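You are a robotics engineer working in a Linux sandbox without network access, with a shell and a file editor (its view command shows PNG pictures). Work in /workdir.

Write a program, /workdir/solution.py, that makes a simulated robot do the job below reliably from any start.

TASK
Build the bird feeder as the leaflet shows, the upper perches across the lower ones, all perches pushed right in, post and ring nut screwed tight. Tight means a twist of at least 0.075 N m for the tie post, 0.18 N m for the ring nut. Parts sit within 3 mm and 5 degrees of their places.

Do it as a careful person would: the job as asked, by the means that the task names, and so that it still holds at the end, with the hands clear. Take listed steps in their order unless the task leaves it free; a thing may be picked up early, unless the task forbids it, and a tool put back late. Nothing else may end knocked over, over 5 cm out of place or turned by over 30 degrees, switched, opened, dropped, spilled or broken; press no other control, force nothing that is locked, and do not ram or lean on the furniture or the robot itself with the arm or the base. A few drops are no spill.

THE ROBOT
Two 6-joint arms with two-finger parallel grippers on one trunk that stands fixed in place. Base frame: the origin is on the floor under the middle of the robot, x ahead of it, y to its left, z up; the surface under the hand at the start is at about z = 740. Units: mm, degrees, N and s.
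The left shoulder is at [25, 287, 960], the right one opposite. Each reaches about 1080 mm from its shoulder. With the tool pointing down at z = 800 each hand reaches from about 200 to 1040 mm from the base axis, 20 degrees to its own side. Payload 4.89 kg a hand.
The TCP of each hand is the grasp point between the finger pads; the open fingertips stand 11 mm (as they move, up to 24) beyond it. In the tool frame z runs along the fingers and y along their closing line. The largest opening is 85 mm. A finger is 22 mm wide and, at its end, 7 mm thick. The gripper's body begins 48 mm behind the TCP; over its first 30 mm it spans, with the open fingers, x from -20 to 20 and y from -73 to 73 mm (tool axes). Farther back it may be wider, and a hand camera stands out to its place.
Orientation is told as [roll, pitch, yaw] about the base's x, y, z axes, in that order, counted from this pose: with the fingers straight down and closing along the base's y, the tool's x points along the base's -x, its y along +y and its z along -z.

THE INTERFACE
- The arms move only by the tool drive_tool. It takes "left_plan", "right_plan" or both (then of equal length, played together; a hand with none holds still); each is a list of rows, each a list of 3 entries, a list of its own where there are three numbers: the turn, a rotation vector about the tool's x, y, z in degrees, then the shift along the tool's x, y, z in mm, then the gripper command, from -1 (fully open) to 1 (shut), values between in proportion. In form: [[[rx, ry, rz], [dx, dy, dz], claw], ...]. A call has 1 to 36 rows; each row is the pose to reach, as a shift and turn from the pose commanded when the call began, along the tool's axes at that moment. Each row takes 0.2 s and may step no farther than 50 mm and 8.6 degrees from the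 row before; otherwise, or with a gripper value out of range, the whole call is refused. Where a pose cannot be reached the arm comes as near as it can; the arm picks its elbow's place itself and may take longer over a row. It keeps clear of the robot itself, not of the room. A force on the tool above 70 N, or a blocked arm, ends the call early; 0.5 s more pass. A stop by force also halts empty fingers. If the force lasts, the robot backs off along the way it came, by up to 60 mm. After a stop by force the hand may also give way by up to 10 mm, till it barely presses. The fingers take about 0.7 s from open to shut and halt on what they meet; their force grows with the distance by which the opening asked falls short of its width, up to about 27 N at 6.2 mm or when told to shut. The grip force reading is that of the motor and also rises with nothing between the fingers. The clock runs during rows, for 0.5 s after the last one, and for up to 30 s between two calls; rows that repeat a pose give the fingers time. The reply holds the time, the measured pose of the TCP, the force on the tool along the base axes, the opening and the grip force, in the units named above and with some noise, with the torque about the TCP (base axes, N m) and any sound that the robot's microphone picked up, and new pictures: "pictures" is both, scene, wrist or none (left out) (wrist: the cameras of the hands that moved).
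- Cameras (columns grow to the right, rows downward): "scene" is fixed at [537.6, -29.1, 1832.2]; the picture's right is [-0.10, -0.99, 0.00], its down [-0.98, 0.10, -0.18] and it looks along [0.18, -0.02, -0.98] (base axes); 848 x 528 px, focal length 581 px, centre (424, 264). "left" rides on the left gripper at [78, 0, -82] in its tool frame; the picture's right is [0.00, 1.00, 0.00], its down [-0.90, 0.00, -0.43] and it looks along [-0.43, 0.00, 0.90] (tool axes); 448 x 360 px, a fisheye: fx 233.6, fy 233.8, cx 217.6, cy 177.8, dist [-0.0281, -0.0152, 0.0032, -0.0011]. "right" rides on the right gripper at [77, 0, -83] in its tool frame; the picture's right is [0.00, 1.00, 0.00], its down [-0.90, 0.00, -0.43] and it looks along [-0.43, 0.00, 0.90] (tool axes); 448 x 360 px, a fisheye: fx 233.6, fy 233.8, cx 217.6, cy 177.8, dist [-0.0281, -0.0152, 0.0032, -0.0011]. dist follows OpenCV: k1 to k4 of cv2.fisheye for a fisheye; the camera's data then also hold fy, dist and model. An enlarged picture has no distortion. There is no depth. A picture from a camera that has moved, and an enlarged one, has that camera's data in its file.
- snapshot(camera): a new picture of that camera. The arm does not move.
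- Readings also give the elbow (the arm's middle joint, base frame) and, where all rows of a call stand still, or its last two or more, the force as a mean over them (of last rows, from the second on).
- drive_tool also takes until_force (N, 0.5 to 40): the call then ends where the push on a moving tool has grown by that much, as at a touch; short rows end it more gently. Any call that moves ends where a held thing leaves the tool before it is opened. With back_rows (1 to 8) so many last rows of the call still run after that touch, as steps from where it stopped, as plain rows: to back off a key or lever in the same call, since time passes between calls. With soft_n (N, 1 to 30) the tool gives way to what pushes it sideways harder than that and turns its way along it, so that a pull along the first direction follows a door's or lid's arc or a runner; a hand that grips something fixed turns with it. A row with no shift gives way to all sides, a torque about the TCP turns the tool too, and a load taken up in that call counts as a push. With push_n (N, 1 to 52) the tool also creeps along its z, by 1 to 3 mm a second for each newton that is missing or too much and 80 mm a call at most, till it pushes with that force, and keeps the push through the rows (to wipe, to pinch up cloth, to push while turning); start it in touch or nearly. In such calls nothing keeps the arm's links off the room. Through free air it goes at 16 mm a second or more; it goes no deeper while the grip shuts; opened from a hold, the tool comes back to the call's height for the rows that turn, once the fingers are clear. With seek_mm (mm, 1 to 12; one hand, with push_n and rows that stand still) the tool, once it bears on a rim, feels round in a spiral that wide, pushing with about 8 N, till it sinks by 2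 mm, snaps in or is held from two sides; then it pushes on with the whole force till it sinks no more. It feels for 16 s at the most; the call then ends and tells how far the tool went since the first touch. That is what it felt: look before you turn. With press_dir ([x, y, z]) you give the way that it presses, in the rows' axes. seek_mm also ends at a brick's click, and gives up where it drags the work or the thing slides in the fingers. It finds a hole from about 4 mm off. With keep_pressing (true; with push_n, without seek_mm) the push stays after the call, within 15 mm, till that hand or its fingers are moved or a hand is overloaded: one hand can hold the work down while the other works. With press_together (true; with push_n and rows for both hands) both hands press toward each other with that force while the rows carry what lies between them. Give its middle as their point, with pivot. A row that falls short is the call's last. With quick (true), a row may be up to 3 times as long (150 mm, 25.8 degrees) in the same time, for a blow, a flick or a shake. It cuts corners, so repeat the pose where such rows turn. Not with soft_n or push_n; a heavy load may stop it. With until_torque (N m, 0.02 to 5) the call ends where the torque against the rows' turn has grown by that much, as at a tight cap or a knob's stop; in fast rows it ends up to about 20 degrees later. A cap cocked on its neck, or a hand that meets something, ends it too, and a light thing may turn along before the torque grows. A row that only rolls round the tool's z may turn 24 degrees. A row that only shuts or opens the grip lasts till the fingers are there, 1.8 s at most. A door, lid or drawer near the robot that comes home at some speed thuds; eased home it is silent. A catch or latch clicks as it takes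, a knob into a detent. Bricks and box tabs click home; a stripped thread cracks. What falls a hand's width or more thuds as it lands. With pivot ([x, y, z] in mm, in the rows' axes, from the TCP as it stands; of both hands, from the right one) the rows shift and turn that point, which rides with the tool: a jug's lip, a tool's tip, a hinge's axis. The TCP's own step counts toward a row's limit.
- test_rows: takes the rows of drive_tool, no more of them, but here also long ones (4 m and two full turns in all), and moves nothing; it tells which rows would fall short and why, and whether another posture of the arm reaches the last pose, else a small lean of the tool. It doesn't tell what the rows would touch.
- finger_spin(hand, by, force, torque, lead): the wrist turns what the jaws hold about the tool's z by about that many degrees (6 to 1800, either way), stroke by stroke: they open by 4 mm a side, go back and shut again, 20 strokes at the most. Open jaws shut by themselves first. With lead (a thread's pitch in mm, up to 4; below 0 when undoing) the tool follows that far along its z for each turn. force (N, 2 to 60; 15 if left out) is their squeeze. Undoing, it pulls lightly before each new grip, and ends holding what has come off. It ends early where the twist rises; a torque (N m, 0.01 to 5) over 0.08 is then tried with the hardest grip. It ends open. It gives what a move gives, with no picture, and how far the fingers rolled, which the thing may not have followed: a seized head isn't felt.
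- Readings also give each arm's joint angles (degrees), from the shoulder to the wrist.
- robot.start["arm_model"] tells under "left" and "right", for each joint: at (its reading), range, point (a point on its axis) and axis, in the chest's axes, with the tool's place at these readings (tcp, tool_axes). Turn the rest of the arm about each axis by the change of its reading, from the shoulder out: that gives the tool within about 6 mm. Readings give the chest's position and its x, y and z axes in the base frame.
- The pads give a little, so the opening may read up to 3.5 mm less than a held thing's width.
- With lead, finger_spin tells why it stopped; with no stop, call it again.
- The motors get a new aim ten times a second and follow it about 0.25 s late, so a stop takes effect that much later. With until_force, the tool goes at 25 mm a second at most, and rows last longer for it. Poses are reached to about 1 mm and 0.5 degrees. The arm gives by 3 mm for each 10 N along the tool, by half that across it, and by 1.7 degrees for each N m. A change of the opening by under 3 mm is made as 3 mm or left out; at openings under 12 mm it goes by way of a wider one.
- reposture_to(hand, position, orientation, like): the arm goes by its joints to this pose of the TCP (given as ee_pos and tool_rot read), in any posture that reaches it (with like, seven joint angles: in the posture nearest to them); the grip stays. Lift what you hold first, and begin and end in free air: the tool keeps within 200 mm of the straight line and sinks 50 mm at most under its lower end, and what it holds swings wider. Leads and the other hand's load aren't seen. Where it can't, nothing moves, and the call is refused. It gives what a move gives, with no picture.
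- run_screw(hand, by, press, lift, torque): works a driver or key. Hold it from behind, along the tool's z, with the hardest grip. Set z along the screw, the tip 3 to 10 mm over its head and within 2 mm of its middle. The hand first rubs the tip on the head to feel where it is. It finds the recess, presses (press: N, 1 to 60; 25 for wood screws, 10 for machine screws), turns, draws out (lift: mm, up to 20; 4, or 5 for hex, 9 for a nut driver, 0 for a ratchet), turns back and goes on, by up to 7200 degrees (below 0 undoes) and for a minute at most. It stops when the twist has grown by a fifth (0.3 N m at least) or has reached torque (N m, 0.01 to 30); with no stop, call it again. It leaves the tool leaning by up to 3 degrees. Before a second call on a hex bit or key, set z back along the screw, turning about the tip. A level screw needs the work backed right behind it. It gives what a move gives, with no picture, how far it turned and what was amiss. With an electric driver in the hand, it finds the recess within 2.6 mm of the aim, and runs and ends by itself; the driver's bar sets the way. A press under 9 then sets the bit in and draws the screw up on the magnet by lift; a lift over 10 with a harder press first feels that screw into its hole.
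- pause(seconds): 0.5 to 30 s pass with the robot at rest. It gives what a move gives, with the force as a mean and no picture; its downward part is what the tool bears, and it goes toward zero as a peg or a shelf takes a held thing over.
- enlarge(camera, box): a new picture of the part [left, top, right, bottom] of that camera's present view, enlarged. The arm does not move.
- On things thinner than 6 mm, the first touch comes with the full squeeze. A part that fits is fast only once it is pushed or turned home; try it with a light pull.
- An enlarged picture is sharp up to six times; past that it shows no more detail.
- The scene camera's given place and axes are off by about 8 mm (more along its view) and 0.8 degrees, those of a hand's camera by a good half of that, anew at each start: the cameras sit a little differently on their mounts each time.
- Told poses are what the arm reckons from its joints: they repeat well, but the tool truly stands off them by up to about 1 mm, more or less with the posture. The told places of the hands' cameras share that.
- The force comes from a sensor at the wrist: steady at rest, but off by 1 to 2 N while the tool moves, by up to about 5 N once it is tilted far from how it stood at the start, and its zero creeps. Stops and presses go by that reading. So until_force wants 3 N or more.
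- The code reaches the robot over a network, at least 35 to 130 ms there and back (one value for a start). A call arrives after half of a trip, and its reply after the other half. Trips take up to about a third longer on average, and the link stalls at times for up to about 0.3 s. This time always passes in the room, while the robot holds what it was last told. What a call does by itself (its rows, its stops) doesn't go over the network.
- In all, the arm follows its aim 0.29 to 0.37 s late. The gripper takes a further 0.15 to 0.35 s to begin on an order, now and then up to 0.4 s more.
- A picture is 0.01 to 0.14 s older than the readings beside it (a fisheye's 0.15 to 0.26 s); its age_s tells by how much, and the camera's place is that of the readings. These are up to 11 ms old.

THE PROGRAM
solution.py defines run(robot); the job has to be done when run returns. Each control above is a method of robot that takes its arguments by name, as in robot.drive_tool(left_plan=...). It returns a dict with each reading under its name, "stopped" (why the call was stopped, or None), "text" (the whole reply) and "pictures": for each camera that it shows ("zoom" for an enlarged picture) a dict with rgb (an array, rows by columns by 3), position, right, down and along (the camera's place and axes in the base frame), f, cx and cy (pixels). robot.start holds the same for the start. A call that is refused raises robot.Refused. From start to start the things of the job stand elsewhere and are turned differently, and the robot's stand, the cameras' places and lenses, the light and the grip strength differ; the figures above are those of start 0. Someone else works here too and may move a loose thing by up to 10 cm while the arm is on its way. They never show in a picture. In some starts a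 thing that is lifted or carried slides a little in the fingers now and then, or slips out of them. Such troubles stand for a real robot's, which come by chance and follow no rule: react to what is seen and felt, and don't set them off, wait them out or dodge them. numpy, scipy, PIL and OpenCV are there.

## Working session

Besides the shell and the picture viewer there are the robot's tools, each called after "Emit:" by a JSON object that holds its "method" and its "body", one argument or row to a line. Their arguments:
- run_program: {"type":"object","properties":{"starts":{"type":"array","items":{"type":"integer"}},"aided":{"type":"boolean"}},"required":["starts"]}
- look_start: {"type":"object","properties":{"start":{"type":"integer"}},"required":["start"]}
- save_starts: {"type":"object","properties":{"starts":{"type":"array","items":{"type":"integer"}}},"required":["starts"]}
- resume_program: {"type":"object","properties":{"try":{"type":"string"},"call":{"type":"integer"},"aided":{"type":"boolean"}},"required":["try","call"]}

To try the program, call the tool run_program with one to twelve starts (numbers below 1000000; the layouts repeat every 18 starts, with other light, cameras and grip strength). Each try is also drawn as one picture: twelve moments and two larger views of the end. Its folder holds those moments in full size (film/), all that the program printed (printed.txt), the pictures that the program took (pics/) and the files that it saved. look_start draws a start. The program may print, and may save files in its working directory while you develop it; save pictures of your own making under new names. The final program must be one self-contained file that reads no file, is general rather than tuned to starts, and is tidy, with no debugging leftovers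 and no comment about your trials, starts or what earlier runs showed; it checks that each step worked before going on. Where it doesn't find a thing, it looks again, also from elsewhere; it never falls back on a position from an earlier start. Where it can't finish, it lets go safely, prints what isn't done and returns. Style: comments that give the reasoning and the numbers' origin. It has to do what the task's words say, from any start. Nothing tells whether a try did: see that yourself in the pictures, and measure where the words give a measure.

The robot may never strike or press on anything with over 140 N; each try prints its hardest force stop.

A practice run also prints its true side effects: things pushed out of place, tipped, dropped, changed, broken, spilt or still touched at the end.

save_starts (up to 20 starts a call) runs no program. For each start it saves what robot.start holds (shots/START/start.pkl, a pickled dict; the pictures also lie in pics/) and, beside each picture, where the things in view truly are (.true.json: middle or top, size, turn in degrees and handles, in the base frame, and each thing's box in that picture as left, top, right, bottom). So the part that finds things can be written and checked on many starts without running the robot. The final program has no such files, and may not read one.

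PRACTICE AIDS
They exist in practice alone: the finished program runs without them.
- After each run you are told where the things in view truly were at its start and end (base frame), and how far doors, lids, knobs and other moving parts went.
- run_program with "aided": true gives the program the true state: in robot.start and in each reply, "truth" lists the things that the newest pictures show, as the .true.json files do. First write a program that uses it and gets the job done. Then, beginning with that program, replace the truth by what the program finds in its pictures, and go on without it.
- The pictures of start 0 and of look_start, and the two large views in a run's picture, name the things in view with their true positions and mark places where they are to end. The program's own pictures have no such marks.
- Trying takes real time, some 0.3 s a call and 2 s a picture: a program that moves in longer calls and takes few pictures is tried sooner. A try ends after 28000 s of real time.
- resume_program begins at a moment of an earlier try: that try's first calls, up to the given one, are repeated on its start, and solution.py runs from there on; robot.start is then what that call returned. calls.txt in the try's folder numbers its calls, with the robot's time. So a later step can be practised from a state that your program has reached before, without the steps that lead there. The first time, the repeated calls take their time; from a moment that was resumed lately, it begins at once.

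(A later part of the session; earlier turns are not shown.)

```bash
cd /workdir; cat src/d_arm.py
```

```text
# ---------------------------------------------------------------------- arms
# Link lengths are those of robot.start["arm_model"]; the right arm is the left one's mirror image.
# The program works out the joints itself, so that it knows where the wrist and forearm go.

LEFT, RIGHT = 1, -1
DOWN = np.diag([-1.0, 1, -1])
PAN = np.array([60, 420, 960.0])
STRAIGHT = np.array([[-1.0, 0, 0], [0, 0, -1], [0, -1, 0]])  # the tool's axes with all joints at zero
# The joints' ranges less a margin; that also keeps the elbow and the wrist off their singular postures.
LOWEST, HIGHEST = np.array([[-120, -85, 14, -55, 22, -166], [120, 105, 155, 262, 158, 166]])
BALL = 56  # radius of the balls that enclose the arm's links
WIDEST = 85


def swivel(axis, degrees):
    a, K = np.radians(degrees)[..., None, None], np.cross(np.eye(3), axis)
    return np.eye(3) + np.sin(a) * K + (1 - np.cos(a)) * (K @ K)


def mirror(side, poses):
    flip = np.array([1, side, 1, 1])
    return poses * flip * flip[:, None]


def joints_for(side, tools):
    """Joint angles, elbow up, for any array of tool poses; NaN where the arm does not reach."""
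    tools = mirror(side, tools)
    x, y, z = np.moveaxis(tools[..., :3, 3] - 242 * tools[..., :3, 2] - PAN, -1, 0)
    with np.errstate(invalid="ignore"):
        out = np.sqrt(x * x + y * y - 134 ** 2)
        pan = -np.arctan2(y, x) - np.arctan2(134, out)
        R = swivel(Z, np.degrees(pan)) @ tools[..., :3, :3] @ STRAIGHT
        pitch = np.arctan2(R[..., 0, 1], R[..., 2, 1])
        u, v = out - 100 * np.cos(pitch), z + 100 * np.sin(pitch)
        elbow = np.arccos((u * u + v * v - 425 ** 2 - 392 ** 2) / (2 * 425 * 392))
        lift = np.arctan2(u, v) - np.arctan2(392 * np.sin(elbow), 425 + 392 * np.cos(elbow))
        q = np.degrees(np.stack([pan, lift, elbow, (lift + elbow - pitch + 1.3) % (2 * np.pi) - 1.3,
                                 np.arccos(R[..., 1, 1]), np.arctan2(R[..., 1, 0], -R[..., 1, 2])], -1))
    return np.where(((q > LOWEST) & (q < HIGHEST)).all(-1, keepdims=True), q, np.nan)


def forward(side, q):
    """The tool's pose and the centres of the arm's balls, for any array of joint angles."""
    pan, lift, elbow, pitch, yaw, roll = np.moveaxis(q, -1, 0)
    plane = swivel(Z, -pan)
    upper, fore, link = (plane @ swivel(Y, a) for a in (lift, lift + elbow, lift + elbow - pitch))
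    R = link @ swivel(X, yaw) @ swivel(Y, roll) @ STRAIGHT
    aside = 134 * plane[..., 1]
    legs = [(425 * upper[..., 2], 5), (aside, 2), (392 * fore[..., 2], 6), (-aside, 2), (100 * link[..., 0], 2), (50 * R[..., 2], 1)]
    balls = (PAN - aside)[..., None, :] + np.cumsum(np.stack([leg / n for leg, n in legs for _ in range(n)], -2), -2)
    tools = np.zeros(pan.shape + (4, 4))
    tools[..., :3, :3], tools[..., :3, 3], tools[..., 3, 3] = R, balls[..., -1, :] + 192 * R[..., 2], 1
    return mirror(side, tools), balls * [1, side, 1]


def fingertip(gap):
    """How far the fingertips stand beyond the TCP: 11 mm when open, 24 mm when nearly shut."""
    return 24 - 13 * (max(gap / 2 - 4.6, 0) / 37.9) ** 2.1


def hand_boxes(narrow, wide):
    """(low, high) corners, in tool axes and on the +y side, of the hand as it moves between two openings."""
    inner, outer, near, far = narrow / 2, wide / 2, fingertip(wide), fingertip(narrow)
    return np.array([[(-11, inner, near - 37.5), (11, outer + 7.5, far)],  # pad
                     [(-8, inner + 7, near - 37.5), (8, outer + 15, far - 12)],  # back of the finger
                     [(-19.5, inner + 1.5, near - 60), (19.5, outer + 31, far - 38.5)],  # knuckle
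                     [(-20, -75, -85), (20, 61 + .28 * outer, -48)],  # palm and linkage
                     [(-38, -38, -142), (38, 38, -78)],  # body
                     [(-59, -20, -126), (-37, 20, -78)],  # block at its back
                     [(37, -21, -125), (111, 21, -69)]])  # camera


@lru_cache(None)
def hand_shape(gap):
    return Shape(mirrored([block(*box.T) for box in hand_boxes(gap, gap)[:6]], 1), step=8)


def eased(steps):
    """Shares of a way that is so many full steps long, with shorter steps at both ends."""
    n = int(steps) + 3 if steps > 2 else int(steps) + 1
    weights = np.minimum(np.minimum(np.arange(n), np.arange(n)[::-1]) + 1, 3)
    return np.cumsum(weights) / weights.sum()


class Arm:
    """One arm with its hand and camera.

    load: the thing it holds. taken, hold: that thing's pose in tool axes, as it was gripped and as it was last seen.
    goal: where it is to go, in the dish's axes.
    width: the opening that the jaws shut to. aimed: where the tool would stand if nothing pushed on it.
    """

    def __init__(self, robot, side):
        self.robot, self.side, self.name = robot, side, "left" if side == LEFT else "right"
        self.read(robot.start)
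        self.asked = self.width = self.gap
        self.load = self.taken = self.hold = self.goal = None
        self.lens = {key: value for key, value in robot.start["pictures"][self.name].items() if key != "rgb"}
        self.camera = inv(self.tool) @ Picture.told(robot.start["pictures"][self.name]).camera
        self.mount = np.eye(4)  # from the camera's told place to its true one, in tool axes

    def read(self, reply):
        position, angles, joints, self.force, self.torque = (np.array(reply[f"{self.name}_{key}"]) for key in (
            "ee_pos", "tool_rot", "joint angles", "contact_force", "wrist_torque"))
        self.gap = float(reply[f"{self.name}_finger_gap"])
        self.tool = self.aimed = pose(Rotation.from_euler("xyz", angles, degrees=True).as_matrix() @ DOWN, position)
        self.joints = np.delete(joints, 2)  # the third reading is a joint that this arm does not have
        return reply

    def drive(self, poses, **options):
        """Goes through the poses; returns the last reply."""
        while True:
            # In free air the rows are reckoned from the measured pose, so that errors do not add up.
            rows = [six(inv(self.aimed if self.is_pressing else self.tool) @ T) for T in poses[:36]]
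            # Past half a turn a rotation vector flips, so a new call begins before that.
            rows = list(itertools.takewhile(lambda row: norm(row[3:]) < 170, rows))
            claw = float(np.clip(1 - 2 * self.asked / WIDEST, -1, 1))
            plan = [[row[3:].tolist(), row[:3].tolist(), claw] for row in rows]
            reply = self.read(self.robot.drive_tool(**{self.name + "_plan": plan}, **options))
            reached, poses = poses[len(rows) - 1], poses[len(rows):]
            if not reply["stopped"] and "push_n" not in options:
                self.aimed = reached
            if self.load:
                self.load.pose = self.tool @ self.hold
                if self.is_empty:
                    raise Trouble(f"the {self.load.kind.name} slipped out of the {self.name} hand")
            if reply["stopped"] or not poses or not self.is_at(reached, 6):
                return reply

    @property
    def hand(self):
        """The hand as something that hides things from a camera."""
        return hand_shape(round(self.gap)), self.tool

    @property
    def is_empty(self):
        return self.gap < self.width - 5

    @property
    def is_pressing(self):
        """The arm gives by 1.5 to 3 mm for each 10 N, so that a push shows as a lag behind its aim."""
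        return 1.5 < norm((self.aimed - self.tool)[:3, 3]) < 25 and norm(self.force) > 5

    @property
    def grasp(self):
        """The present hold on the load, in the form that grasps_of gives."""
        return inv(self.hold)[None], np.array([self.width]), np.zeros(1)

    def is_at(self, target, mm):
        off = six(inv(self.tool) @ target)
        return norm(off[:3]) < mm and norm(off[3:]) < 1.4

    def line(self, target, step):
        """Poses along the straight way to a target; rows may be 50 mm and 8.6 degrees long, and these stay under that."""
        way = six(inv(self.tool) @ target)
        return [self.tool @ motion(way * share) for share in eased(max(norm(way[:3]) / step, norm(way[3:]) / 7))]

    def follow(self, poses):
        """Moves through free air. The last pose is repeated so that the arm is at rest when it is read."""
        reply = self.drive(poses + poses[-1:])
        if reply["stopped"] or not self.is_at(poses[-1], 8):
            raise Trouble(f"the {self.name} arm was stopped on its way ({reply['stopped'] or 'fell short'})")

    def move(self, target, step=25):
        self.follow(self.line(target, step))

    def feel(self, target, force, step):
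        """Moves until the push has grown by force; returns the mm that are left of the way."""
        way = unit(target[:3, 3] - self.tool[:3, 3])
        self.drive(self.line(target, step), until_force=force)
        return float((target[:3, 3] - self.tool[:3, 3]) @ way)

    def grip(self, gap):
        if self.is_pressing:
            # The push is eased off first, or the hand would lunge as it lets go.
            self.drive([self.tool] * 2)
        self.asked, self.aimed = gap, self.tool
        self.drive([self.tool])

    def open_to(self, gap):
        if self.asked == 0 or abs(gap - self.gap) > 2:
            self.grip(gap)

    def seek(self, way, width, force):
        """Pushes along a way and feels round for a hole."""
        self.drive([self.tool] * 2, push_n=force, seek_mm=width, press_dir=(way @ self.tool[:3, :3]).tolist())

    def tighten(self, torque):
        """Spins what the jaws hold down a thread of 1 mm pitch; tells whether the twist rose well above torque."""
        stalls = 0
        for _ in range(7):  # a call makes about three turns, and the threads take about six
            # A good third more leaves room for the sensor's error.
            stop = self.read(self.robot.finger_spin(hand=self.name, by=1800, force=20, torque=1.2 * torque + .022, lead=1))["stopped"]
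            stalls += bool(stop)
            if "torque asked for" in (stop or ""):
                return True
            if stalls == 3:
                # A weak grip slips before that, and the reply tells at what twist.
                return any(float(twist) > 1.1 * torque for twist in re.findall(r"about ([\d.]+) N m", stop))
        return False

    def picture(self, point, radius):
        """An enlarged picture of what is within radius of a point."""
        x, y, z = apply(inv(self.tool @ self.mount @ self.camera), point)
        off_axis = np.arctan2(np.hypot(x, y), z)
        bent = off_axis * (1 + np.dot(self.lens["dist"], off_axis ** np.array([2, 4, 6, 8])))
        middle = np.array([self.lens["cx"], self.lens["cy"]]) + self.lens["f"] * bent * unit(np.array([x, y]))
        # A box of under 75 px would be enlarged more than six times, which shows no more.
        half = np.clip(self.lens["f"] * np.arctan(radius / norm([x, y, z])), 38, 150)
        middle = np.clip(middle, half, np.array([448, 360]) - half)
        box = np.r_[middle - half, middle + half].astype(int).tolist()
        told = Picture.told(self.robot.enlarge(camera=self.name, box=box)["pictures"]["zoom"])
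        return told.seen_from(about(self.tool, self.mount) @ told.camera)

    def overview(self):
        """A picture of all the table that lies before the fingers, from tiles of 22 degrees that overlap a little."""
        self.open_to(WIDEST)
        eye = (self.tool @ self.camera)[:3, 3]
        tiles = [self.picture(eye + rot(-Y * pitch) @ rot(X * aside) @ Z * -500, 100) for pitch in (2, 20, 38) for aside in range(-38, 39, 19)]
        return Picture.stitched(tiles).less(*self.hand)
```

```bash
cd /workdir; W=190 ./lg 037_start122 4 6 | head -120
```

```text
=== 4 port 1 call 160 sim 379s real
 plan L None
 plan L None
 plan L 4.8 z[0.1 0.5 -0.9] x[-0.2 -0.8 -0.5] z[0. -0.5 -0.9] x[-0. 0.9 -0.5]
 plan L None
 plan L 4.8 z[0.1 0.5 -0.9] x[-0.2 -0.8 -0.5] z[0. -0.5 -0.9] x[-0. 0.9 -0.5]
 #161 393s l 33 p[910.4 191. 836. ] r[-0. -30. 75.] F[2. 1.4 0.6] g67.6
 #162 395s l 1 p[910.4 191.1 836. ] r[-0. -30. 75.] F[1.8 1.5 0.6] g37.7
 #163 fit port 0.68 n515 at [924.2 242.4 763.6] moved [-0.1 -1.8 -0.8 0.4 0. 0.1] vs truth [0.2 0.4 0.6]
 recognised port 0.68 at [924.2 242.4 763.6] up [-0. 0. 1.]
 #163 fit port 0.67 n515 at [924.3 242.7 763.3] moved [-0.2 -0.9 0.6 0.1 -0.1 0.1] vs truth [0.3 0.7 0.3]
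 plan L 4.9 z[0.1 0.5 -0.9] x[-0.2 -0.8 -0.5] z[0. -0.5 -0.9] x[-0. 0.9 -0.5]
 #164 398s l 2 p[910.6 190.5 833.2] r[0. -30. 75.] F[2.2 1.3 -0.2] g37.7
 #165 402s l 15 {'until_force': 5} p[918.7 221.9 777.4] r[0. -30. 75.] F[2.1 1.1 0.1] g37.7
 #166 404s l 1 p[918.7 222. 777.4] r[0. -30. 75.] F[2.1 1. 0.3] g26.1
 #167 406s l 9 p[918.5 222.1 822.2] r[0. -30. 75.] F[2. 1.5 -0.6] g26.1
 plan L 1.4 z[0. -0.5 -0.9] x[-0. 0.9 -0.5]
 #168 414s l 36 p[730.8 95.6 856.1] r[0. -30. -90.] F[-0.8 -1.2 0. ] g26.1
 #169 fit port 0.38 n382 at [730.8 75.7 840.9] moved [1.9 -0.2 0.2 -0.1 -0.4 -0.1] vs truth [-0.2 0.7 -0.1]
 #169 fit port 0.53 n378 at [730.8 77.2 841.4] moved [2.9 -0.1 -1. 0.1 0. 0.2] vs truth [-0.2 2.2 0.4]
 #170 fit dish 0.57 n654 at [732.2 41.5 753.8] moved [0.1 0.2 -0.4 0.1 0. -0.1] vs truth [0.2 1.5 -0.2]
 #171 fit collar 0.53 n413 at [731.8 41.7 790.2] moved [-0.4 0.3 0.4 0. -0.1 0.1] vs truth [-0.2 1.7 0.2]
 #172 416s l 2 p[731.8 93.5 845.5] r[0. -30. -90.] F[-1.1 -1.3 -0.1] g26.1
 #173 422s l 26 {'until_force': 8} p[732. 93.5 814.2] r[0. -30. -89.] F[-1.4 -0.9 1.2] g26.1 STOP: the force on the tool changed by as much as was asked
 left -0.5 8
 #174 424s l 1 p[732. 93.5 814.2] r[0. -30. -89.] F[-1.2 -1.5 -0.2] g36.8
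 #175 426s l 9 p[731. 125.2 870.5] r[0. -30. -89.] F[-0.6 -1.7 -0.7] g36.8
 #176 fit dish 0.55 n653 at [732.2 41.4 753.4] moved [0.4 -0.3 -0.8 0.1 0.1 -0.2] vs truth [0.2 1.4 -0.6]
 #177 fit port 0.68 n509 at [732.3 75.1 799.7] moved [0.7 -0.2 0.4 -0. 0.2 0.3] vs truth [0.3 2.1 -0.3]
 #177 fit port 0.68 n509 at [732.3 75.1 799.7] moved [0.7 -0.2 0.5 -0. 0.2 0.3] vs truth [0.3 2.1 -0.3]
 #177 fit port 0.69 n510 at [732.3 75.2 799.8] moved [0.8 -0.2 0.6 -0.1 0.4 0.4] vs truth [0.3 2.2 -0.2]
 check port [(0.68, array([0.7, -0.2, 0.4, -0. , 0.2, 0.3])), (0.68, array([0.7, -0.2, 0.5, -0. , 0.2, 0.3])), (0.69, array([0.8, -0.2, 0.6, -0.1, 0.4, 0.4]))]
=== 5 port 2 call 177 sim 426s real
 plan L 0.1 z[0. 0. -1.] x[-0.5 0.9 0. ]
 #178 431s l 14 p[731.6 41.2 1010.9] r[0. -0. -60.] F[0.3 0.1 0. ] g36.8
 #179 432s l 1 p[731.6 41.1 1010.4] r[0. -0. -60.] F[0.4 0.1 0. ] g24.1
 #180 fit dish 0.62 n654 at [732.6 41.2 753. ] moved [0.4 -0.2 -0.4 0.1 -0. 0.1] vs truth [0.6 1.2 -1. ]
 plan L 0.1 z[0. 0. -1.] x[-0.5 0.9 0. ]
 #181 434s l 2 p[732.7 40.3 1009.9] r[-0. 0. -60.] F[0. 0.1 0.1] g24.1
 #182 438s l 15 {'until_force': 5} p[732.4 40.4 944.8] r[-0. 0. -60.] F[0.1 0.3 0.5] g24.1
 #183 439s l 1 p[732.2 40.4 945.1] r[0. -0. -60.] F[0. -0.3 0.4] g12.5
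 #184 446s l 30 p[733.1 41.4 951.8] r[0. -0. 108.] F[0.1 0.2 -5.1] g12.8
 #185 447s l 3 p[732.3 40.9 952.1] r[0. -0. 120.] F[0.2 -0.1 -5. ] g12.8
 #186 449s l 6 {'until_force': 4} p[732.3 40.7 946.2] r[0. -0. 120.] F[0.6 0. -4.4] g12.8 STOP: the force on the tool changed by as much as was asked
 #187 450s l 1 p[732.4 40.7 946.4] r[0. -0. 120.] F[0.4 -0.1 0.2] g23.5
 #188 453s l 9 p[732.3 40.3 1011.4] r[0. -0. 120.] F[0.2 -0.2 -0.7] g23.5
 #189 fit dish 0.01 n671 at [732.6 41. 754. ] moved [0.3 0.4 0. 0. 0. -0. ] vs truth [1.6 1. 0. ]
!!! port 2: the feeder is not where it was
 #190 454s r pause {'seconds': 0.5} p[349.8 -400. 980.6] r[0. 0. 0.] F[0.4 0.9 0.7] g23.5
 #191 456s r pause {'seconds': 0.5} p[349.8 -400. 980.6] r[0. 0. 0.] F[0.5 1.1 0.6] g23.5
!!! port 2: the left arm does not reach where it should go
 #192 457s r pause {'seconds': 0.5} p[349.8 -400. 980.6] r[0. 0. 0.] F[0.2 1. 0.9] g23.5
 #193 458s r pause {'seconds': 0.5} p[349.8 -400. 980.6] r[0. 0. 0.] F[0.3 1.1 0.8] g23.5
!!! port 2: the left arm does not reach where it should go
 #194 459s r pause {'seconds': 0.5} p[349.8 -400. 980.6] r[0. 0. 0.] F[0.2 1. 0.8] g23.5
 #195 460s r pause {'seconds': 0.5} p[349.8 -400. 980.6] r[0. 0. 0.] F[0.3 1. 0.7] g23.5
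!!! port 2: the left arm does not reach where it should go
 #196 461s r pause {'seconds': 0.5} p[349.8 -400. 980.6] r[0. 0. 0.] F[0.3 0.9 0.7] g23.5
 #197 462s r pause {'seconds': 0.5} p[349.8 -400. 980.6] r[0. 0. 0.] F[0.3 1. 0.7] g23.5
!!! port 2: the left arm does not reach where it should go
 #198 463s r pause {'seconds': 0.5} p[349.8 -400. 980.6] r[0. 0. 0.] F[0.1 0.9 0.8] g23.5
 #199 464s r pause {'seconds': 0.5} p[349.8 -400. 980.6] r[0. 0. 0.] F[0.3 0.9 0.8] g23.5
!!! port 2: the left arm does not reach where it should go
 #200 466s r pause {'seconds': 0.5} p[349.8 -400. 980.6] r[0. 0. 0.] F[0.2 1. 0.9] g23.5
 #201 467s r pause {'seconds': 0.5} p[349.8 -400. 980.6] r[0. 0. 0.] F[0.2 0.9 0.7] g23.5
!!! port 2: the left arm does not reach where it should go
 #202 468s r pause {'seconds': 0.5} p[349.8 -400. 980.6] r[0. 0. 0.] F[0.4 0.9 0.8] g23.5
 #203 469s r pause {'seconds': 0.5} p[349.8 -400. 980.6] r[0. 0. 0.] F[0.2 0.8 0.7] g23.5
!!! port 2: the left arm does not reach where it should go
 #204 470s r pause {'seconds': 0.5} p[349.8 -400. 980.6] r[0. 0. 0.] F[0.3 0.9 0.4] g23.5
 #205 471s r pause {'seconds': 0.5} p[349.8 -400. 980.6] r[0. 0. 0.] F[0.3 1.1 0.6] g23.5
!!! port 2: the left arm does not reach where it should go
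 #206 472s r pause {'seconds': 0.5} p[349.8 -400. 980.6] r[0. 0. 0.] F[0.3 1.1 0.6] g23.5
 #207 473s r pause {'seconds': 0.5} p[349.8 -400. 980.6] r[0. 0. 0.] F[0.2 0.9 0.6] g23.5
!!! port 2: the left arm does not reach where it should go
 #208 475s r pause {'seconds': 0.5} p[349.8 -400. 980.6] r[0. 0. 0.] F[0.3 0.9 0.8] g23.5
 #209 476s r pause {'seconds': 0.5} p[349.8 -400. 980.6] r[0. 0. 0.] F[0.3 1. 0.6] g23.5
!!! port 2: the left arm does not reach where it should go
 #210 477s r pause {'seconds': 0.5} p[349.8 -400. 980.6] r[0. 0. 0.] F[0.3 0.9 0.5] g23.5
 #211 478s r pause {'seconds': 0.5} p[349.8 -400. 980.6] r[0. 0. 0.] F[0.5 0.9 0.4] g23.5
!!! port 2: the left arm does not reach where it should go
 #212 479s r pause {'seconds': 0.5} p[349.8 -399.9 980.6] r[0. 0. 0.] F[0.3 0.9 0.5] g23.5
 #213 480s r pause {'seconds': 0.5} p[349.8 -400. 980.6] r[0. 0. 0.] F[0.3 0.9 0.6] g23.5
!!! port 2: the left arm does not reach where it should go
 #214 481s r pause {'seconds': 0.5} p[349.8 -400. 980.6] r[0. 0. 0.] F[0.1 0.9 0.6] g23.5
 #215 482s r pause {'seconds': 0.5} p[349.8 -400. 980.6] r[0. 0. 0.] F[0.1 0.9 0.5] g23.5
!!! port 2: the left arm does not reach where it should go
!!! GAVE UP 5 port 2
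 #216 489s l 27 p[350.8 400.1 980.2] r[0. 0. -0.] F[0.5 0.1 0.4] g23.5
mounts [[2.75, -0.67, -7.47, 0.52, -0.29, 0.18], [-2.69, -1.4, 9.21, -0.27, 0.1, -0.33]]
```

```bash
cd /workdir; ls runs/037_start122 runs/037_start122/film runs/037_start122/fits | head -60; cat runs/037_start122/printed.txt | tail -30; cat dev/harness.py
```

```text
runs/037_start122:
calls.txt
ck0.pkl
ck1.pkl
ck2.pkl
ck3.pkl
ck4.pkl
ck5.pkl
film
film.png
fits
log.txt
pics
printed.txt
solution.py

runs/037_start122/film:
00_0s.png
01_22s.png
02_46s.png
03_68s.png
04_84s.png
05_134s.png
06_156s.png
07_192s.png
08_316s.png
09_375s.png
10_439s.png
11_489s.png

runs/037_start122/fits:
0035_dish.jpg
0037_dish.jpg
0039_dish.jpg
0041_dish.jpg
0043_dish.jpg
0046_dish.jpg
0048_dish.jpg
0050_dish.jpg
0052_dish.jpg
0054_dish.jpg
0092_dish.jpg
0101_dish.jpg
0103_dish.jpg
0109_foot.jpg
0115_post.jpg
0116_dish.jpg
0117_dish.jpg
0122_dish.jpg
0123_post.jpg
0125_dish.jpg
0135_dish.jpg
0136_post.jpg
0139_collar.jpg
0140_collar.jpg
0146_collar.jpg
0147_dish.jpg
0149_post.jpg
0153_collar.jpg
0154_dish.jpg
port 2: the feeder is not where it was
port 2: the left arm does not reach where it should go
port 2: the left arm does not reach where it should go
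port 2: the left arm does not reach where it should go
port 2: the left arm does not reach where it should go
port 2: the left arm does not reach where it should go
port 2: the left arm does not reach where it should go
port 2: the left arm does not reach where it should go
port 2: the left arm does not reach where it should go
port 2: the left arm does not reach where it should go
port 2: the left arm does not reach where it should go
port 2: the left arm does not reach where it should go
port 2: the left arm does not reach where it should go
port 2: the left arm does not reach where it should go
GAVE UP 5 port 2


# ======================================================== development harness
import pickle as _pk, time as _tm, os as _os, traceback as _tb, glob as _gl, json as _js
np.set_printoptions(precision=1, suppress=True, linewidth=200)
_LOG = open('log.txt', 'w', buffering=1)
def _log(*a): _print(*a, file=_LOG)
_KINDS = {k.name + str(k.count): k for k in KINDS + [DISH, LEAFLET, HOLDER, FOOT, CRADLE]}
_KINDS['holder1'] = HOLDER
class _Proxy:
    def __init__(s, r): s._r = r; s.n = 0; s.start = r.start; s.Refused = r.Refused; s.truth = None; s.t = 0
    def __getattr__(s, name):
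        f = getattr(s._r, name)
        def g(**kw):
            s.n += 1
            r = f(**kw)
            if r.get('truth'):
                s.truth = r['truth']; C = [t['centre'] for t in s.truth if t['name'] == 'port collar']
                for t in s.truth:
                    for c in C:
                        d = np.array(t['centre']) - c
                        if t['name'] == 'perch' and abs(d[2] + 15) < 5 and 50.5 < norm(d[:2]) < 62: _log(f'  #{s.n} PERCH OUT {d}')
            s.t = r.get('time_s', s.t)
            if name not in ('enlarge', 'snapshot'):
                sd = 'left' if 'left_plan' in kw or kw.get('hand') == 'left' else 'right'
                rows = kw.get(sd + '_plan')
                o = {k: v for k, v in kw.items() if not k.endswith('_plan')}
                extra = [l.split('; the commanded')[0] for l in r['text'].split('\n') if l.strip() and not l.startswith(('left_', 'right_', 'chest', 'time', 'truth')) and 'joints allow' not in l]
                _log(f"  #{s.n} {s.t:.0f}s {sd[0]} {len(rows) if rows else name} {o or ''} p{np.array(r[sd+'_ee_pos'])} r{np.array(r[sd+'_tool_rot']).round()} F{np.array(r[sd+'_contact_force'])} g{r[sd+'_finger_gap']}", *extra)
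            return r
        return g
def _flat(o, memo):
    """classes of the solution cannot be pickled by name here, so they are stored as tagged dicts"""
    if isinstance(o, _Proxy): return ('@robot',)
    if isinstance(o, Kind): return ('@kind', o.name + str(o.count))
    if type(o).__name__ in ('Job', 'Arm', 'Thing', 'Table'):
        if id(o) in memo: return ('@ref', id(o))
        memo[id(o)] = 1
        return ('@obj', id(o), type(o).__name__, {k: _flat(v, memo) for k, v in o.__dict__.items()})
    if isinstance(o, dict) and any(isinstance(k, Kind) for k in o): return ('@dict', [_flat(v, memo) for v in o.items()])
    if isinstance(o, (list, tuple)): return ('@seq', type(o).__name__, [_flat(v, memo) for v in o])
    return ('@val', o)
def _unflat(o, memo):
    if o[0] == '@robot': return _ROBOT
    if o[0] == '@kind': return _KINDS[o[1]]
    if o[0] == '@ref': return memo[o[1]]
    if o[0] == '@obj':
        x = memo[o[1]] = object.__new__(globals()[o[2]])
        for k, v in o[3].items(): setattr(x, k, _unflat(v, memo))
        return x
    if o[0] == '@dict': return dict(_unflat(v, memo) for v in o[1])
    if o[0] == '@seq': return {'list': list, 'tuple': tuple}[o[1]](_unflat(v, memo) for v in o[2])
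    return o[1]
def _draw(p, items, name):
    im = ((p.rgb[:, :, ::-1] / 255.) ** .6 * 255).astype(np.uint8); sc = min(2, 900 / p.size.max())
    im = cv2.resize(im, None, fx=sc, fy=sc, interpolation=cv2.INTER_CUBIC)
    for sh, T, bl in items:
        for x, y in p.lines(sh, T, bl)[1]:
            cv2.circle(im, (int(((x + .5) * sc - .5) * 16), int(((y + .5) * sc - .5) * 16)), 10, (0, 0, 255), -1, cv2.LINE_AA, 4)
    _os.makedirs('fits', exist_ok=True); cv2.imwrite(f'fits/{name}.jpg', im)
_locate, _depth = locate, [0]
_NAMES = {id(k.shape): k.name for k in KINDS + [DISH, FOOT]}
def locate(picture, shape, expected, frame, sigma, blockers=(), tries=24, keep=4):
    t0 = _tm.time(); fit = _locate(picture, shape, expected, frame, sigma, blockers, tries, keep)
    if not _depth[0]:
        nm = _NAMES.get(id(shape), 'feeder'); c = apply(fit.pose, shape.middle); tr = ''
        if _ROBOT.truth:
            e = min((c - t['centre'] for t in _ROBOT.truth), key=norm); tr = f'vs truth {e}' if norm(e) < 15 else ''
        _log(f"  #{_ROBOT.n} fit {nm} {fit.score:.2f} n{fit.count} at {c} moved {six(inv(frame) @ fit.pose @ inv(expected) @ frame)} {tr} {_tm.time()-t0:.1f}s")
        if picture.size.max() <= 448:
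            _draw(picture, [(shape, fit.pose, blockers)], f'{_ROBOT.n:04d}_{nm.replace(" ", "")}')
            if KEEP:
                _pk.dump(dict(rgb=picture.rgb, camera=picture.camera, f=picture.f, centre=picture.centre, pose=fit.pose, expected=expected, frame=frame, sigma=sigma,
                          blockers=[(_NAMES.get(id(s)) or round(float(np.abs(s.solids[0][:, 1]).min() * 2)), T) for s, T in blockers]), open(f'fits/{_ROBOT.n:04d}_{nm.replace(" ", "")}.pkl', 'wb'))
    return fit
_recognise = recognise
def recognise(picture, kind, ups, spot, known):
    _depth[0] += 1
    try: fit = _recognise(picture, kind, ups, spot, known)
    finally: _depth[0] -= 1
    if fit and fit.merit > .3: _log(f"  recognised {kind.name} {fit.merit:.2f} at {apply(fit.pose, kind.shape.middle)} up {fit.pose[2,:3]}")
    return fit
_choose = choose
def choose(side, grasps, sites, limit=np.inf):
    t0 = _tm.time(); p = _choose(side, grasps, sites, limit)
    _log(f"  plan {'LR'[side<0]}", p and f"{p[0]:.1f} " + ' '.join(f"z{T[:3,2]} x{T[:3,0]}" for T in p[2]), f"{_tm.time()-t0:.1f}s")
    return p
_route = route
def route(*a):
    t0 = _tm.time(); r = _route(*a)
    if _tm.time() - t0 > 2: _log(f'  route {len(r)} rows {_tm.time()-t0:.1f}s')
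    return r
def run(robot):
    global _ROBOT
    _ROBOT = _Proxy(robot); first = 0
    if RESUME:
        first, _ROBOT.n, flat = _pk.load(open(f'/workdir/runs/{RESUME[0]}/ck{RESUME[1]}.pkl', 'rb'))
        job = _unflat(flat, {})
        if 'scene' not in robot.start.get('pictures', {}): _ROBOT.start = {**robot.start, 'pictures': {'scene': {'rgb': np.zeros((528, 848, 3))}}}
    else:
        job = Job(_ROBOT)
    t0 = _tm.time(); globals().get("PRE", lambda job: None)(job)
    # checkpoints of older versions
    for t in job.things: t.__dict__.setdefault('measured', False)
    for k, v in dict(calibrated=True, mistaken=[], lost={}, shunned=[], last_looks=0, minded=False).items(): job.__dict__.setdefault(k, v)
    for a in job.arms: a.__dict__.setdefault("aimed", a.tool); a.__dict__.setdefault("goal", None)
    while True:
        left = job.steps_left(); k = 19 - len(left)
        _pk.dump((k, _ROBOT.n, _flat(job, {})), open(f'ck{k}.pkl', 'wb'))
        _log(f'=== {k} {left[0][0] if left else "end"} call {_ROBOT.n} sim {_ROBOT.t:.0f}s real {_tm.time()-t0:.0f}s')
        if not left or k >= (LAST or 99):
            EXTRA(job)
            if not left: job.finish()
            break
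        try:
            if not job.work(ROUNDS): print('GAVE UP', k, left[0][0]); job.finish(); break
        except Exception:
            _log(_tb.format_exc()); print('FAILED', k, left[0][0], _tb.format_exc()[-400:]); break
    _log('mounts', [six(a.mount).round(2).tolist() for a in job.arms])
_print = print
def print(*a, **k):
    _print(*a, **k)
    if not k: _log('!!!', *a)
    import sys
    if sys.exc_info()[0] not in (None, Trouble): _log('BUG', _tb.format_exc()); _print('BUG', _tb.format_exc()[-300:])
```

View /workdir/runs/037_start122/film.png

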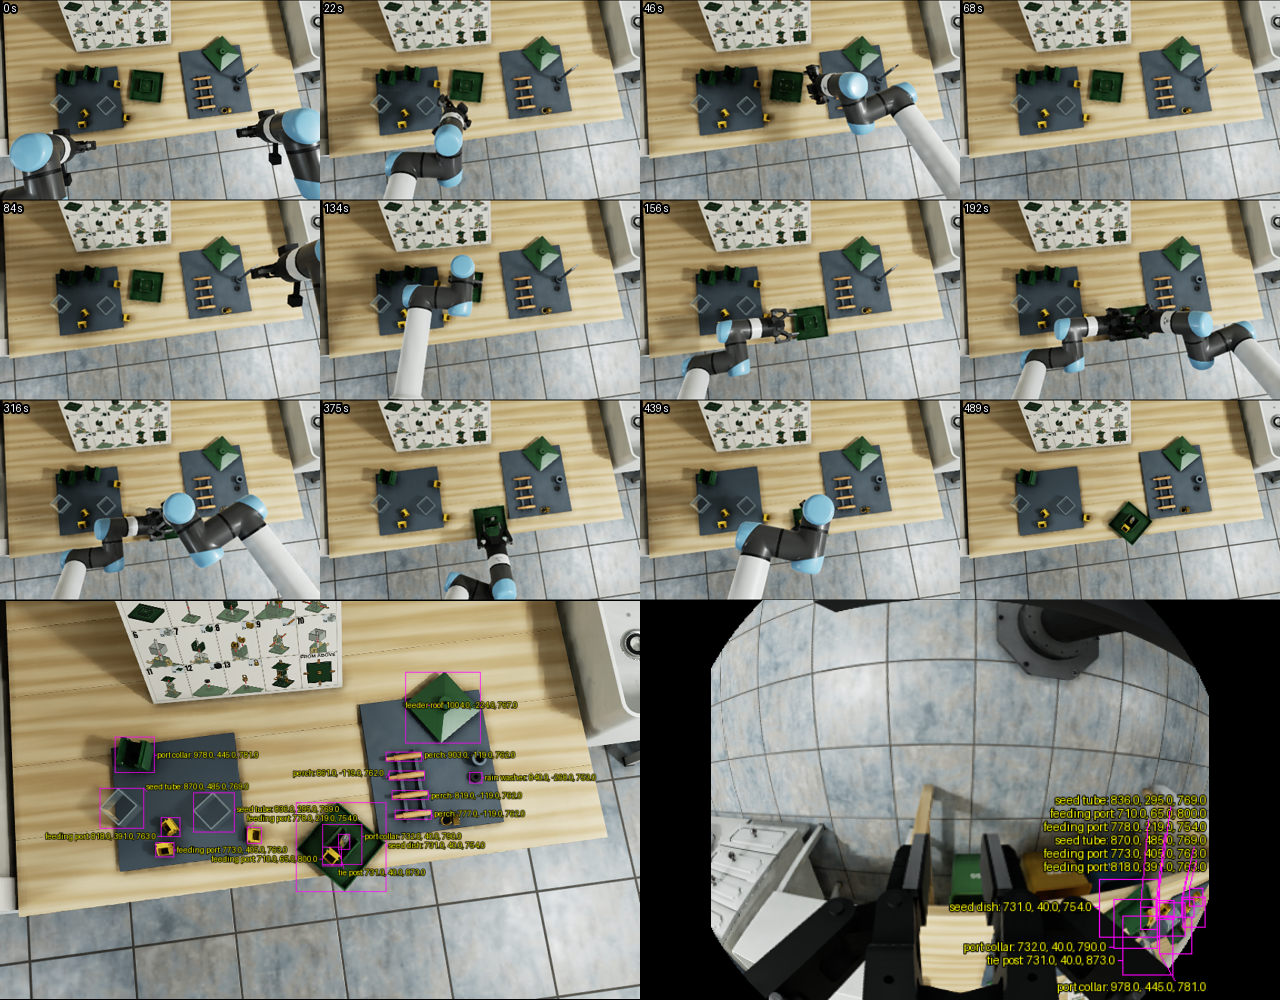

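```bash
cd /workdir; ls runs/037_start122/fits | tail -8;  ls runs/037_start122/pics | tail -5; W=190 ./lg 037_start122 1 2 | grep -v plan | head -60
```

```text
0163_port.jpg
0169_port.jpg
0170_dish.jpg
0171_collar.jpg
0176_dish.jpg
0177_port.jpg
0180_dish.jpg
0189_dish.jpg
205_zoom.png
208_zoom.json
208_zoom.png
218_zoom.json
218_zoom.png
=== 1 dish call 88 sim 84s real
 #89 120s r 19 p[350.5 -400.7 978.4] r[0. -0. 0.] F[-0.8 -0.1 0.6] g85.3
 #90 126s l 24 p[903. 120.7 835.8] r[-0. 0. -14.] F[-0.3 0.1 0. ] g85.3
 #91 127s l 1 p[903. 120.8 836. ] r[-0. 0. -14.] F[-0.1 0.1 0.2] g67.3
 #92 fit dish 0.56 n944 at [903.1 120. 753.7] moved [0.7 0.1 -0.3 0. -0.1 0. ] vs truth [0.1 1. -0.3]
 #93 128s l 2 p[902.8 119.9 835. ] r[-0. -0. -14.] F[-0.5 0.3 0.1] g67.3
 #94 132s l 15 {'until_force': 5} p[903.8 120. 770.6] r[0. -0. -14.] F[0.3 0.4 0. ] g67.3
 #95 134s l 1 p[903.8 119.7 770.8] r[0. -0. -14.] F[-1.4 0.2 0.9] g56.0
 #96 142s l 36 p[732.8 40.8 783.7] r[0. -0. -0.] F[0.2 0.3 -3.3] g56.0
 #97 143s l 1 p[732.7 39.3 785. ] r[0. -0. 0.] F[0.2 0.1 -3.4] g56.0
 #98 146s l 9 {'until_force': 4} p[733. 39.4 771. ] r[0. -0. 0.] F[-0.2 0.1 -2.2] g56.0 STOP: the force on the tool changed by as much as was asked
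 #99 147s l 1 p[733. 39.3 771.1] r[0. -0. 0.] F[-0.1 0. 0.3] g67.6
 #100 150s l 9 p[732.2 39.8 836.1] r[0. -0. 0.] F[0. -0.2 -0.3] g67.6
 #101 fit dish 0.52 n948 at [732.3 40.8 753.5] moved [0.1 1.2 -0.5 0.1 -0.1 0.1] vs truth [0.3 0.8 -0.5]
=== 2 post call 101 sim 150s real
 #102 156s l 26 p[732. 111.5 798.7] r[-0. 60. 90.] F[-1.2 -3.2 0.7] g67.6
 #103 fit dish 0.46 n955 at [732.2 41.2 753.5] moved [-0.1 0.4 0.1 0. 0.2 -0.1] vs truth [0.2 1.2 -0.5]
 #104 158s l 2 p[732.1 111.4 798.8] r[-0. 60. 90.] F[-1.5 -3.5 0.7] g67.6
 #105 162s l 15 {'until_force': 5} p[731.8 56.6 765.2] r[1. 60. 90.] F[-1.3 -2.9 0.4] g67.6
 #106 164s l 1 p[731.8 56.7 765.2] r[0. 60. 90.] F[-1.3 -1.6 0.8] g56.0
 #107 169s r 17 p[822.4 -276.8 905.7] r[0. -46. -0.] F[-1.1 0.5 2.3] g85.3
 #108 171s r 1 p[822.3 -276.8 905.6] r[0. -46. -0.] F[-1.4 0.5 2.3] g24.1
 #109 fit foot 0.53 n273 at [875. -277.9 790.2] moved [-0.5 -0.1 1. 0.1 0.1 -0.3]
 #109 fit foot 0.49 n273 at [876.2 -277.9 789.1] moved [-0.4 0. 0.1 -0. -0.1 -0.2]
 #110 172s r 2 p[824.3 -276.9 907. ] r[0. -45. -0.] F[-0.9 0.2 1.7] g24.1
 #111 176s r 16 {'until_force': 5} p[869.7 -278.5 859.5] r[0. -45. -1.] F[-1.9 -0.1 1.2] g24.1
 #112 177s r 1 p[869.7 -278.5 859.7] r[0. -45. -1.] F[-1.7 0.4 1.4] g12.8
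 #113 180s r 9 p[869.9 -278.6 904.8] r[0. -45. -1.] F[-1.7 0.3 0.2] g12.8
 #114 186s r 26 p[731.6 34.9 892.2] r[1. -45. 74.] F[-0.6 0.3 1.7] g12.8
 #115 fit post 0.52 n44 at [732.7 41.3 898.7] moved [-0.2 0. -0. -0.1 -0.5 0.1] vs truth [-1.3 0.3 0.7]
 #115 fit post 0.53 n44 at [732.7 41.2 898.7] moved [-0.1 -0. -0.1 -0.1 -0.5 0.1] vs truth [-1.3 0.2 0.7]
 #116 fit dish 0.41 n765 at [731. 40.3 754.5] moved [-1.3 -0.9 1. -0.1 -0. -0. ] vs truth [-1. 0.3 0.5]
 #117 fit dish 0.42 n754 at [730.9 40.3 754.6] moved [-0. -0. 0. -0. -0. 0.] vs truth [-1.1 0.3 0.6]
 #118 188s r 2 p[729.7 34. 882.5] r[0. -44. 75.] F[-0.6 0.7 1.2] g12.8
 #119 192s r 13 {'until_force': 8} p[729.8 33.7 870.7] r[0. -45. 75.] F[-0.3 -0.1 2.7] g12.8 STOP: the force on the tool changed by as much as was asked
 left -0.9 8
 #120 193s r 1 p[729.8 33.7 870.7] r[0. -45. 75.] F[0.1 0.1 2.5] g23.5
 #121 196s r 9 p[718.3 -10. 916.7] r[0. -45. 75.] F[-1.2 -0.6 1.9] g23.5
 #122 fit dish 0.44 n883 at [730.8 40.7 754.8] moved [-0.2 0.4 0.2 0. -0. 0.1] vs truth [-1.2 0.7 0.8]
 #123 fit post 0.50 n115 at [730.8 40.6 878.1] moved [-0. -0.1 -0.2 0. 0. 0. ] vs truth [-1.2 0.6 1.1]
 #123 fit post 0.52 n117 at [730.8 40.6 877.8] moved [-0. -0.1 -0.5 0. 0. 0. ] vs truth [-1.2 0.6 0.8]
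 #123 fit post 0.51 n115 at [730.4 39. 877.6] moved [-0.1 -0.1 -0.7 0.3 1.1 0.1] vs truth [-1.6 -1. 0.6]
 check post [(0.5, array([-0. , -0.1, -0.2, 0. , 0. , 0. ])), (0.52, array([-0. , -0.1, -0.5, 0. , 0. , 0. ])), (0.51, array([-0.1, -0.1, -0.7, 0.3, 1.1, 0.1]))]
 #124 202s r 23 p[730.5 40.7 1016.2] r[-0. 0. 30.] F[0. -0.7 -0.2] g23.5
 #125 fit dish 0.52 n737 at [730.9 40.9 754.1] moved [0.2 0.2 -0.6 -0. 0. -0.1] vs truth [-1.1 0.9 0.1]
 #126 203s r 2 p[731.6 40.8 1015.3] r[0. 0. 30.] F[-0.2 -0.3 0.8] g23.5
 #127 207s r 15 {'until_force': 5} p[731.4 41.1 950.9] r[0. -0. 30.] F[0.1 -0.2 0.5] g23.5
 #128 208s r 1 p[731.4 41. 950.8] r[-0. 0. 30.] F[0.1 -0.6 -0.5] g12.5
 #129 272s r finger_spin {'hand': 'right', 'by': 1800, 'force': 20, 'torque': 0.11199999999999999, 'lead': 1} p[731.9 40.8 948.9] r[-0. -1. -130.] F[-0.1 -0.3 0.9] g19.7 fingers rolled: 1060
 #130 316s r finger_spin {'hand': 'right', 'by': 1800, 'force': 20, 'torque': 0.11199999999999999, 'lead': 1} p[732.5 40.8 948.1] r[0. 0. 27.] F[-0.2 -0.3 0.4] g19.7 fingers rolled: 367.0 st
 #131 317s r 1 p[732.6 40.8 948.1] r[0. 0. 27.] F[-0.3 -0.4 0.5] g23.5
 #132 320s r 9 p[732.6 40.9 1013.3] r[0. 0. 27.] F[-0.3 -0.5 -0.3] g23.5
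 #133 321s l 1 p[732.1 57. 765.3] r[0. 60. 90.] F[-1.5 -3.1 0.3] g66.7
 #134 324s l 9 p[732.2 113. 798.5] r[0. 60. 90.] F[-1.6 -3.6 -0.1] g66.7
 #135 fit dish 0.52 n920 at [731. 40.9 753.9] moved [0. -0. -0.2 0. -0. -0. ] vs truth [-1. 0.9 -0.1]
 #136 fit post 0.41 n239 at [731. 41. 872.8] moved [0.1 0.1 -0.1 -0.1 -0.1 0. ] vs truth [-1. 1. -0.2]
 #136 fit post 0.44 n218 at [731. 41.1 872.6] moved [0.2 0. -0.3 -0. -0.1 0. ] vs truth [-1. 1.1 -0.4]
 #136 fit post 0.45 n224 at [731.2 41.2 872.1] moved [0.3 -0.3 -0.7 0. -0. 0.2] vs truth [-0.8 1.2 -0.9]
 check post [(0.41, array([0.1, 0.1, -0.1, -0.1, -0.1, 0. ])), (0.44, array([0.2, 0. , -0.3, -0. , -0.1, 0. ])), (0.45, array([0.3, -0.3, -0.7, 0. , -0. , 0.2]))]
```

```bash
cd /workdir; cat src/b_parts.py; cat dev/ck.py; sed -n 1,60p src/e_plan.py
```

```text
# --------------------------------------------------------------------- parts
# The kit's sizes, as measured in the hand cameras' pictures (to about 0.2 mm).

def dish_shape():
    def wall(section):
        return np.array([(x, side * x, z) for x, z in section for side in (-1, 1)])

    rim = wall([(64.8, 3.8), (67, 15), (64, 15), (61.1, 3.8)])
    socket = wall([(28, 3.8), (28, 26), (25.9, 26), (25, 24.9), (25, 3.8)])
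    floors = [block((-64.8, 64.8), (-64.8, 64.8), (0, 3.8)), block((-25, 25), (-25, 25), (3.8, 16))]
    return Shape(four_sides([rim, socket]) + floors, turned=[(Z, [(16, 2.9), (26.5, 2.9), (28, 2)])], step=2.5)


def collar_shape():
    """Slots and perch holes face +x and -x; the lips on the plain walls enter the dish or a tube."""
    lip = np.vstack([block((-24.7, 24.7), (21.55, 24.65), (3, 61)), block((-22.55, 22.55), (21.55, 23.65), (0, 64))])
    jamb = prism([(12, 8), (27.8, 8), (27.8, 56), (14, 56), (12, 54)], 0, (24, 28))
    plain = [block((-28, 28), (24.65, 27.8), (8, 56)), lip]
    slotted = mirrored([jamb], 1) + [block((24, 28), (-12, 12), (8, 28)), block((9, 24), (-10, 10), (8, 28))]
    return Shape(mirrored(plain, 1) + mirrored(slotted, 0), circles=[(Z * 18 + X * x, X, 5.5) for x in (-28, 28)])


def port_shape():
    """The cheeks point along +x; the collar's wall runs in the groove between the two flanges."""
    flange = [(-13.2, -13.55), (13.2, -13.55), (15, -11.75), (15, 14), (-15, 14), (-15, -11.75)]
    cheek = prism([(-2.13, -13.55), (11.8, -13.55), (11.8, 6.4), (4.8, 14), (-2.13, 14)], 1, (10.4, 13))
    return Shape([prism(flange, 0, (-12, -9.4)), prism(flange, 0, (-4.93, -2.13)),
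                  block((-9.4, -4.93), (-11.72, 11.72), (-13.55, 14)), block((-2.13, 11.8), (-13, 13), (-13.55, -11)),
                  block((9.2, 11.8), (-13, 13), (-13.55, -3.5))] + mirrored([cheek], 1),
                 circles=[(X * -2.13, X, 7)], step=1)


def roof_shape():
    slopes = np.vstack([block((-58, 58), (-58, 58), (7, 9)), block((-16, 16), (-16, 16), (24,))])
    return Shape([slopes, block((-24.6, 24.6), (-24.6, 24.6), (0, 7))], turned=[(Z, [(24, 13.8), (36, 13.8)])],
                 circles=[(Z * 36, Z, 3.4)], step=2)


def turns(axis, count):
    return [turn(axis * 360 * k / count) for k in range(count)]


class Kind:
    """One kind of part.

    alike: the turns that leave it as it is. ups: its directions that can point up when it lies loose, likeliest first.
    pinches: (closing direction, width, best place for the pads) of the ways to hold it.
    """

    def __init__(self, name, count, colour, shape, alike, ups, pinches):
        self.name, self.count, self.colour, self.shape = name, count, colour, shape
        self.alike, self.ups, self.pinches = alike, ups, pinches


ROUND = 24  # a round part is planned as if it had this many sides
DISH = Kind("dish", 1, "green", dish_shape(), turns(Z, 4), [Z], [(Y, 56, Z * 18)])
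COLLAR = Kind("collar", 2, "green", collar_shape(), turns(Z, 2), [Z, Y, X, -Z], [(Y, 55.6, Z * 36), (X, 56, Z * 36)])
ROOF = Kind("roof", 1, "green", roof_shape(), turns(Z, 4), [Z, -Z], [(Y, 27.6, Z * 31)])
PORT = Kind("port", 4, "yellow", port_shape(), turns(Z, 1), [Z, X, -X, Y, -Y, -Z],
            [(Y, 26, X * 5), (Y, 30, X * -7), (Z, 27.55, np.array([-5, 0, .22])), (X, 23.8, np.array([-.1, 0, -4]))])
TUBE = Kind("tube", 2, "any", Shape(four_sides([block((24.95, 28), (-28, 28), (0, 40))]), clear=True),
            turns(Z, 4), [Z, X], [(Y, 56, Z * 22)])
PERCH = Kind("perch", 4, "wood", Shape(turned=[(X, [(-37.5, 2.8), (-36, 4), (-20.7, 4), (-20.7, 6), (36, 6), (37.5, 4.7)])]),
             turns(X, ROUND), [Z], [(Y, 12, X * 9)])
POST = Kind("post", 1, "any", Shape(turned=[(Z, [(0, 6.5), (180, 6.5), (180, 2.9), (232.5, 2.9), (234, 2)])], step=1),
            turns(Z, ROUND), [Z, X], [(Y, 13, Z * 105)])
WASHER = Kind("washer", 1, "black", Shape(turned=[(Z, [(0, 11), (9, 11)])], circles=[(Z * 9, Z, 4.9)], step=1),
              turns(Z, ROUND), [Z, X], [(Y, 22, Z * 5)])
# On its side the nut tips over onto its ring, the more the flatter that lies.
NUT_UPS = [rot(Z * roll) @ rot(Y * tip) @ X for roll, tip in ((0, 17), (22, 15), (-22, 15), (55, 5), (-55, 5), (90, 0))] + [Z]
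NUT = Kind("ring nut", 1, "yellow", Shape(turned=[(Z, [(0, 12), (12.1, 12), (17, 3)])], circles=[(Z * 0, Z, 4.55)],
                                           hoop=(Z * 26.6, X, 10.35, 2.07), step=1),
           turns(Z, ROUND), NUT_UPS, [(Y, 24, Z * 6)])
LEAFLET = Kind("leaflet", 1, "white", Shape([prism([(0, 0), (2, 0), (152, 261), (150, 261)], 1, (-210, 210))], step=6),
               turns(Z, 1), [Z], [])
# What a perch and the post are presented in, each in the axes of its part.
CRADLE = Kind("rack", 0, "any", Shape([block((x - 4, x + 4), ys, zs) for x in (-12, 26) for ys, zs in (
    ((-21, 21), (-13, -6)), ((6, 9.6), (-6, -1)), ((-9.6, -6), (-6, -1)))]), [], [], [])
HOLDER = Kind("holder", 0, "any", Shape(turned=[(Z, [(0, 15.5), (20, 15.5)])]), [], [], [])
# The post's ends hardly show, so it is found and measured by its foot, with the holder round it.
FOOT = Kind("foot", 1, "any", Shape(turned=[(Z, [(0, 15.5), (20, 15.5), (20, 6.5), (80, 6.5)])], circles=[(Z * 20, Z, 10)]),
            turns(Z, ROUND), [Z], [])
KINDS = [ROOF, COLLAR, PORT, NUT, PERCH, POST, WASHER, TUBE]


"""load a checkpoint offline"""
from lab import *
import lab
_KINDS = {k.name + str(k.count): k for k in KINDS + [DISH, LEAFLET, HOLDER, FOOT, CRADLE]}; _KINDS["holder1"]=HOLDER
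def _unflat(o, memo):
    if o[0] == '@robot': return None
    if o[0] == '@kind': return _KINDS[o[1]]
    if o[0] == '@ref': return memo[o[1]]
    if o[0] == '@obj':
        x = memo[o[1]] = object.__new__(getattr(lab,o[2]))
        for k, v in o[3].items(): setattr(x, k, _unflat(v, memo))
        return x
    if o[0] == '@dict': return dict(_unflat(v, memo) for v in o[1])
    if o[0] == '@seq': return {'list': list, 'tuple': tuple}[o[1]](_unflat(v, memo) for v in o[2])
    return o[1]
def load(run,k): return _unflat(pickle.load(open(f'/workdir/runs/{run}/ck{k}.pkl','rb'))[2],{})
# ------------------------------------------------------------------ planning

STANDOFF = 65  # this far ahead of the TCP a part is in the middle of the hand camera's picture
OPEN = 11  # the jaws open this much wider than what they take: 5 mm a side, several times the error of a look
TRANSIT = 835  # above the tallest loose part but the post, in case something lies where it was not seen


class Thing:
    """A part and where it is; measured tells that it was seen from nearby as it lies.

    home is its place in the dish's axes once it is built in, and done tells that it was checked there.
    """

    def __init__(self, kind, at):
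        self.kind, self.pose, self.measured, self.home, self.done = kind, at, False, None, False

    @property
    def middle(self):
        return apply(self.pose, self.kind.shape.middle)

    @property
    def lowest(self):
        return apply(self.pose, self.kind.shape.corners)[:, 2].min()

    @property
    def cloud(self):
        return apply(self.pose, self.kind.shape.skin)


def box_distance(points, boxes):
    """For each point, how far it is outside the nearest box (a little less near corners)."""
    points, low, high = np.ascontiguousarray(points.T), boxes[:, 0, :, None], boxes[:, 1, :, None]
    return np.maximum(low - points, points - high).max(1).min(0)


def hand_distance(points, tool, boxes):
    points = apply(inv(tool), points)
    points[:, 1] = np.abs(points[:, 1])
    return box_distance(points, boxes)


def swept(boxes):
    """The boxes as they come in along the tool's z from the standoff."""
    return boxes - np.array([Z * STANDOFF, Z * 0])


def box_corners(boxes):
    corners = boxes[:, np.indices((2, 2, 2)).reshape(3, 8).T, [0, 1, 2]].reshape(-1, 3)
    return np.vstack([corners, corners * [1, -1, 1]])


def arm_cloud(side, tool, gap):
    """Points all over an arm and its hand, for the other one to keep clear of."""
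    points = [apply(tool, hand_shape(round(gap)).skin), apply(tool, block((37, 62, 87, 111), (-21, 0, 21), (-125, -97, -69)))]
    q = joints_for(side, tool)
    if not np.isnan(q[0]):
        points.append((forward(side, q)[1][:, None] + BALL * unit(block(*[(-3, -1, 1, 3)] * 3))).reshape(-1, 3))
    return np.vstack(points)
```

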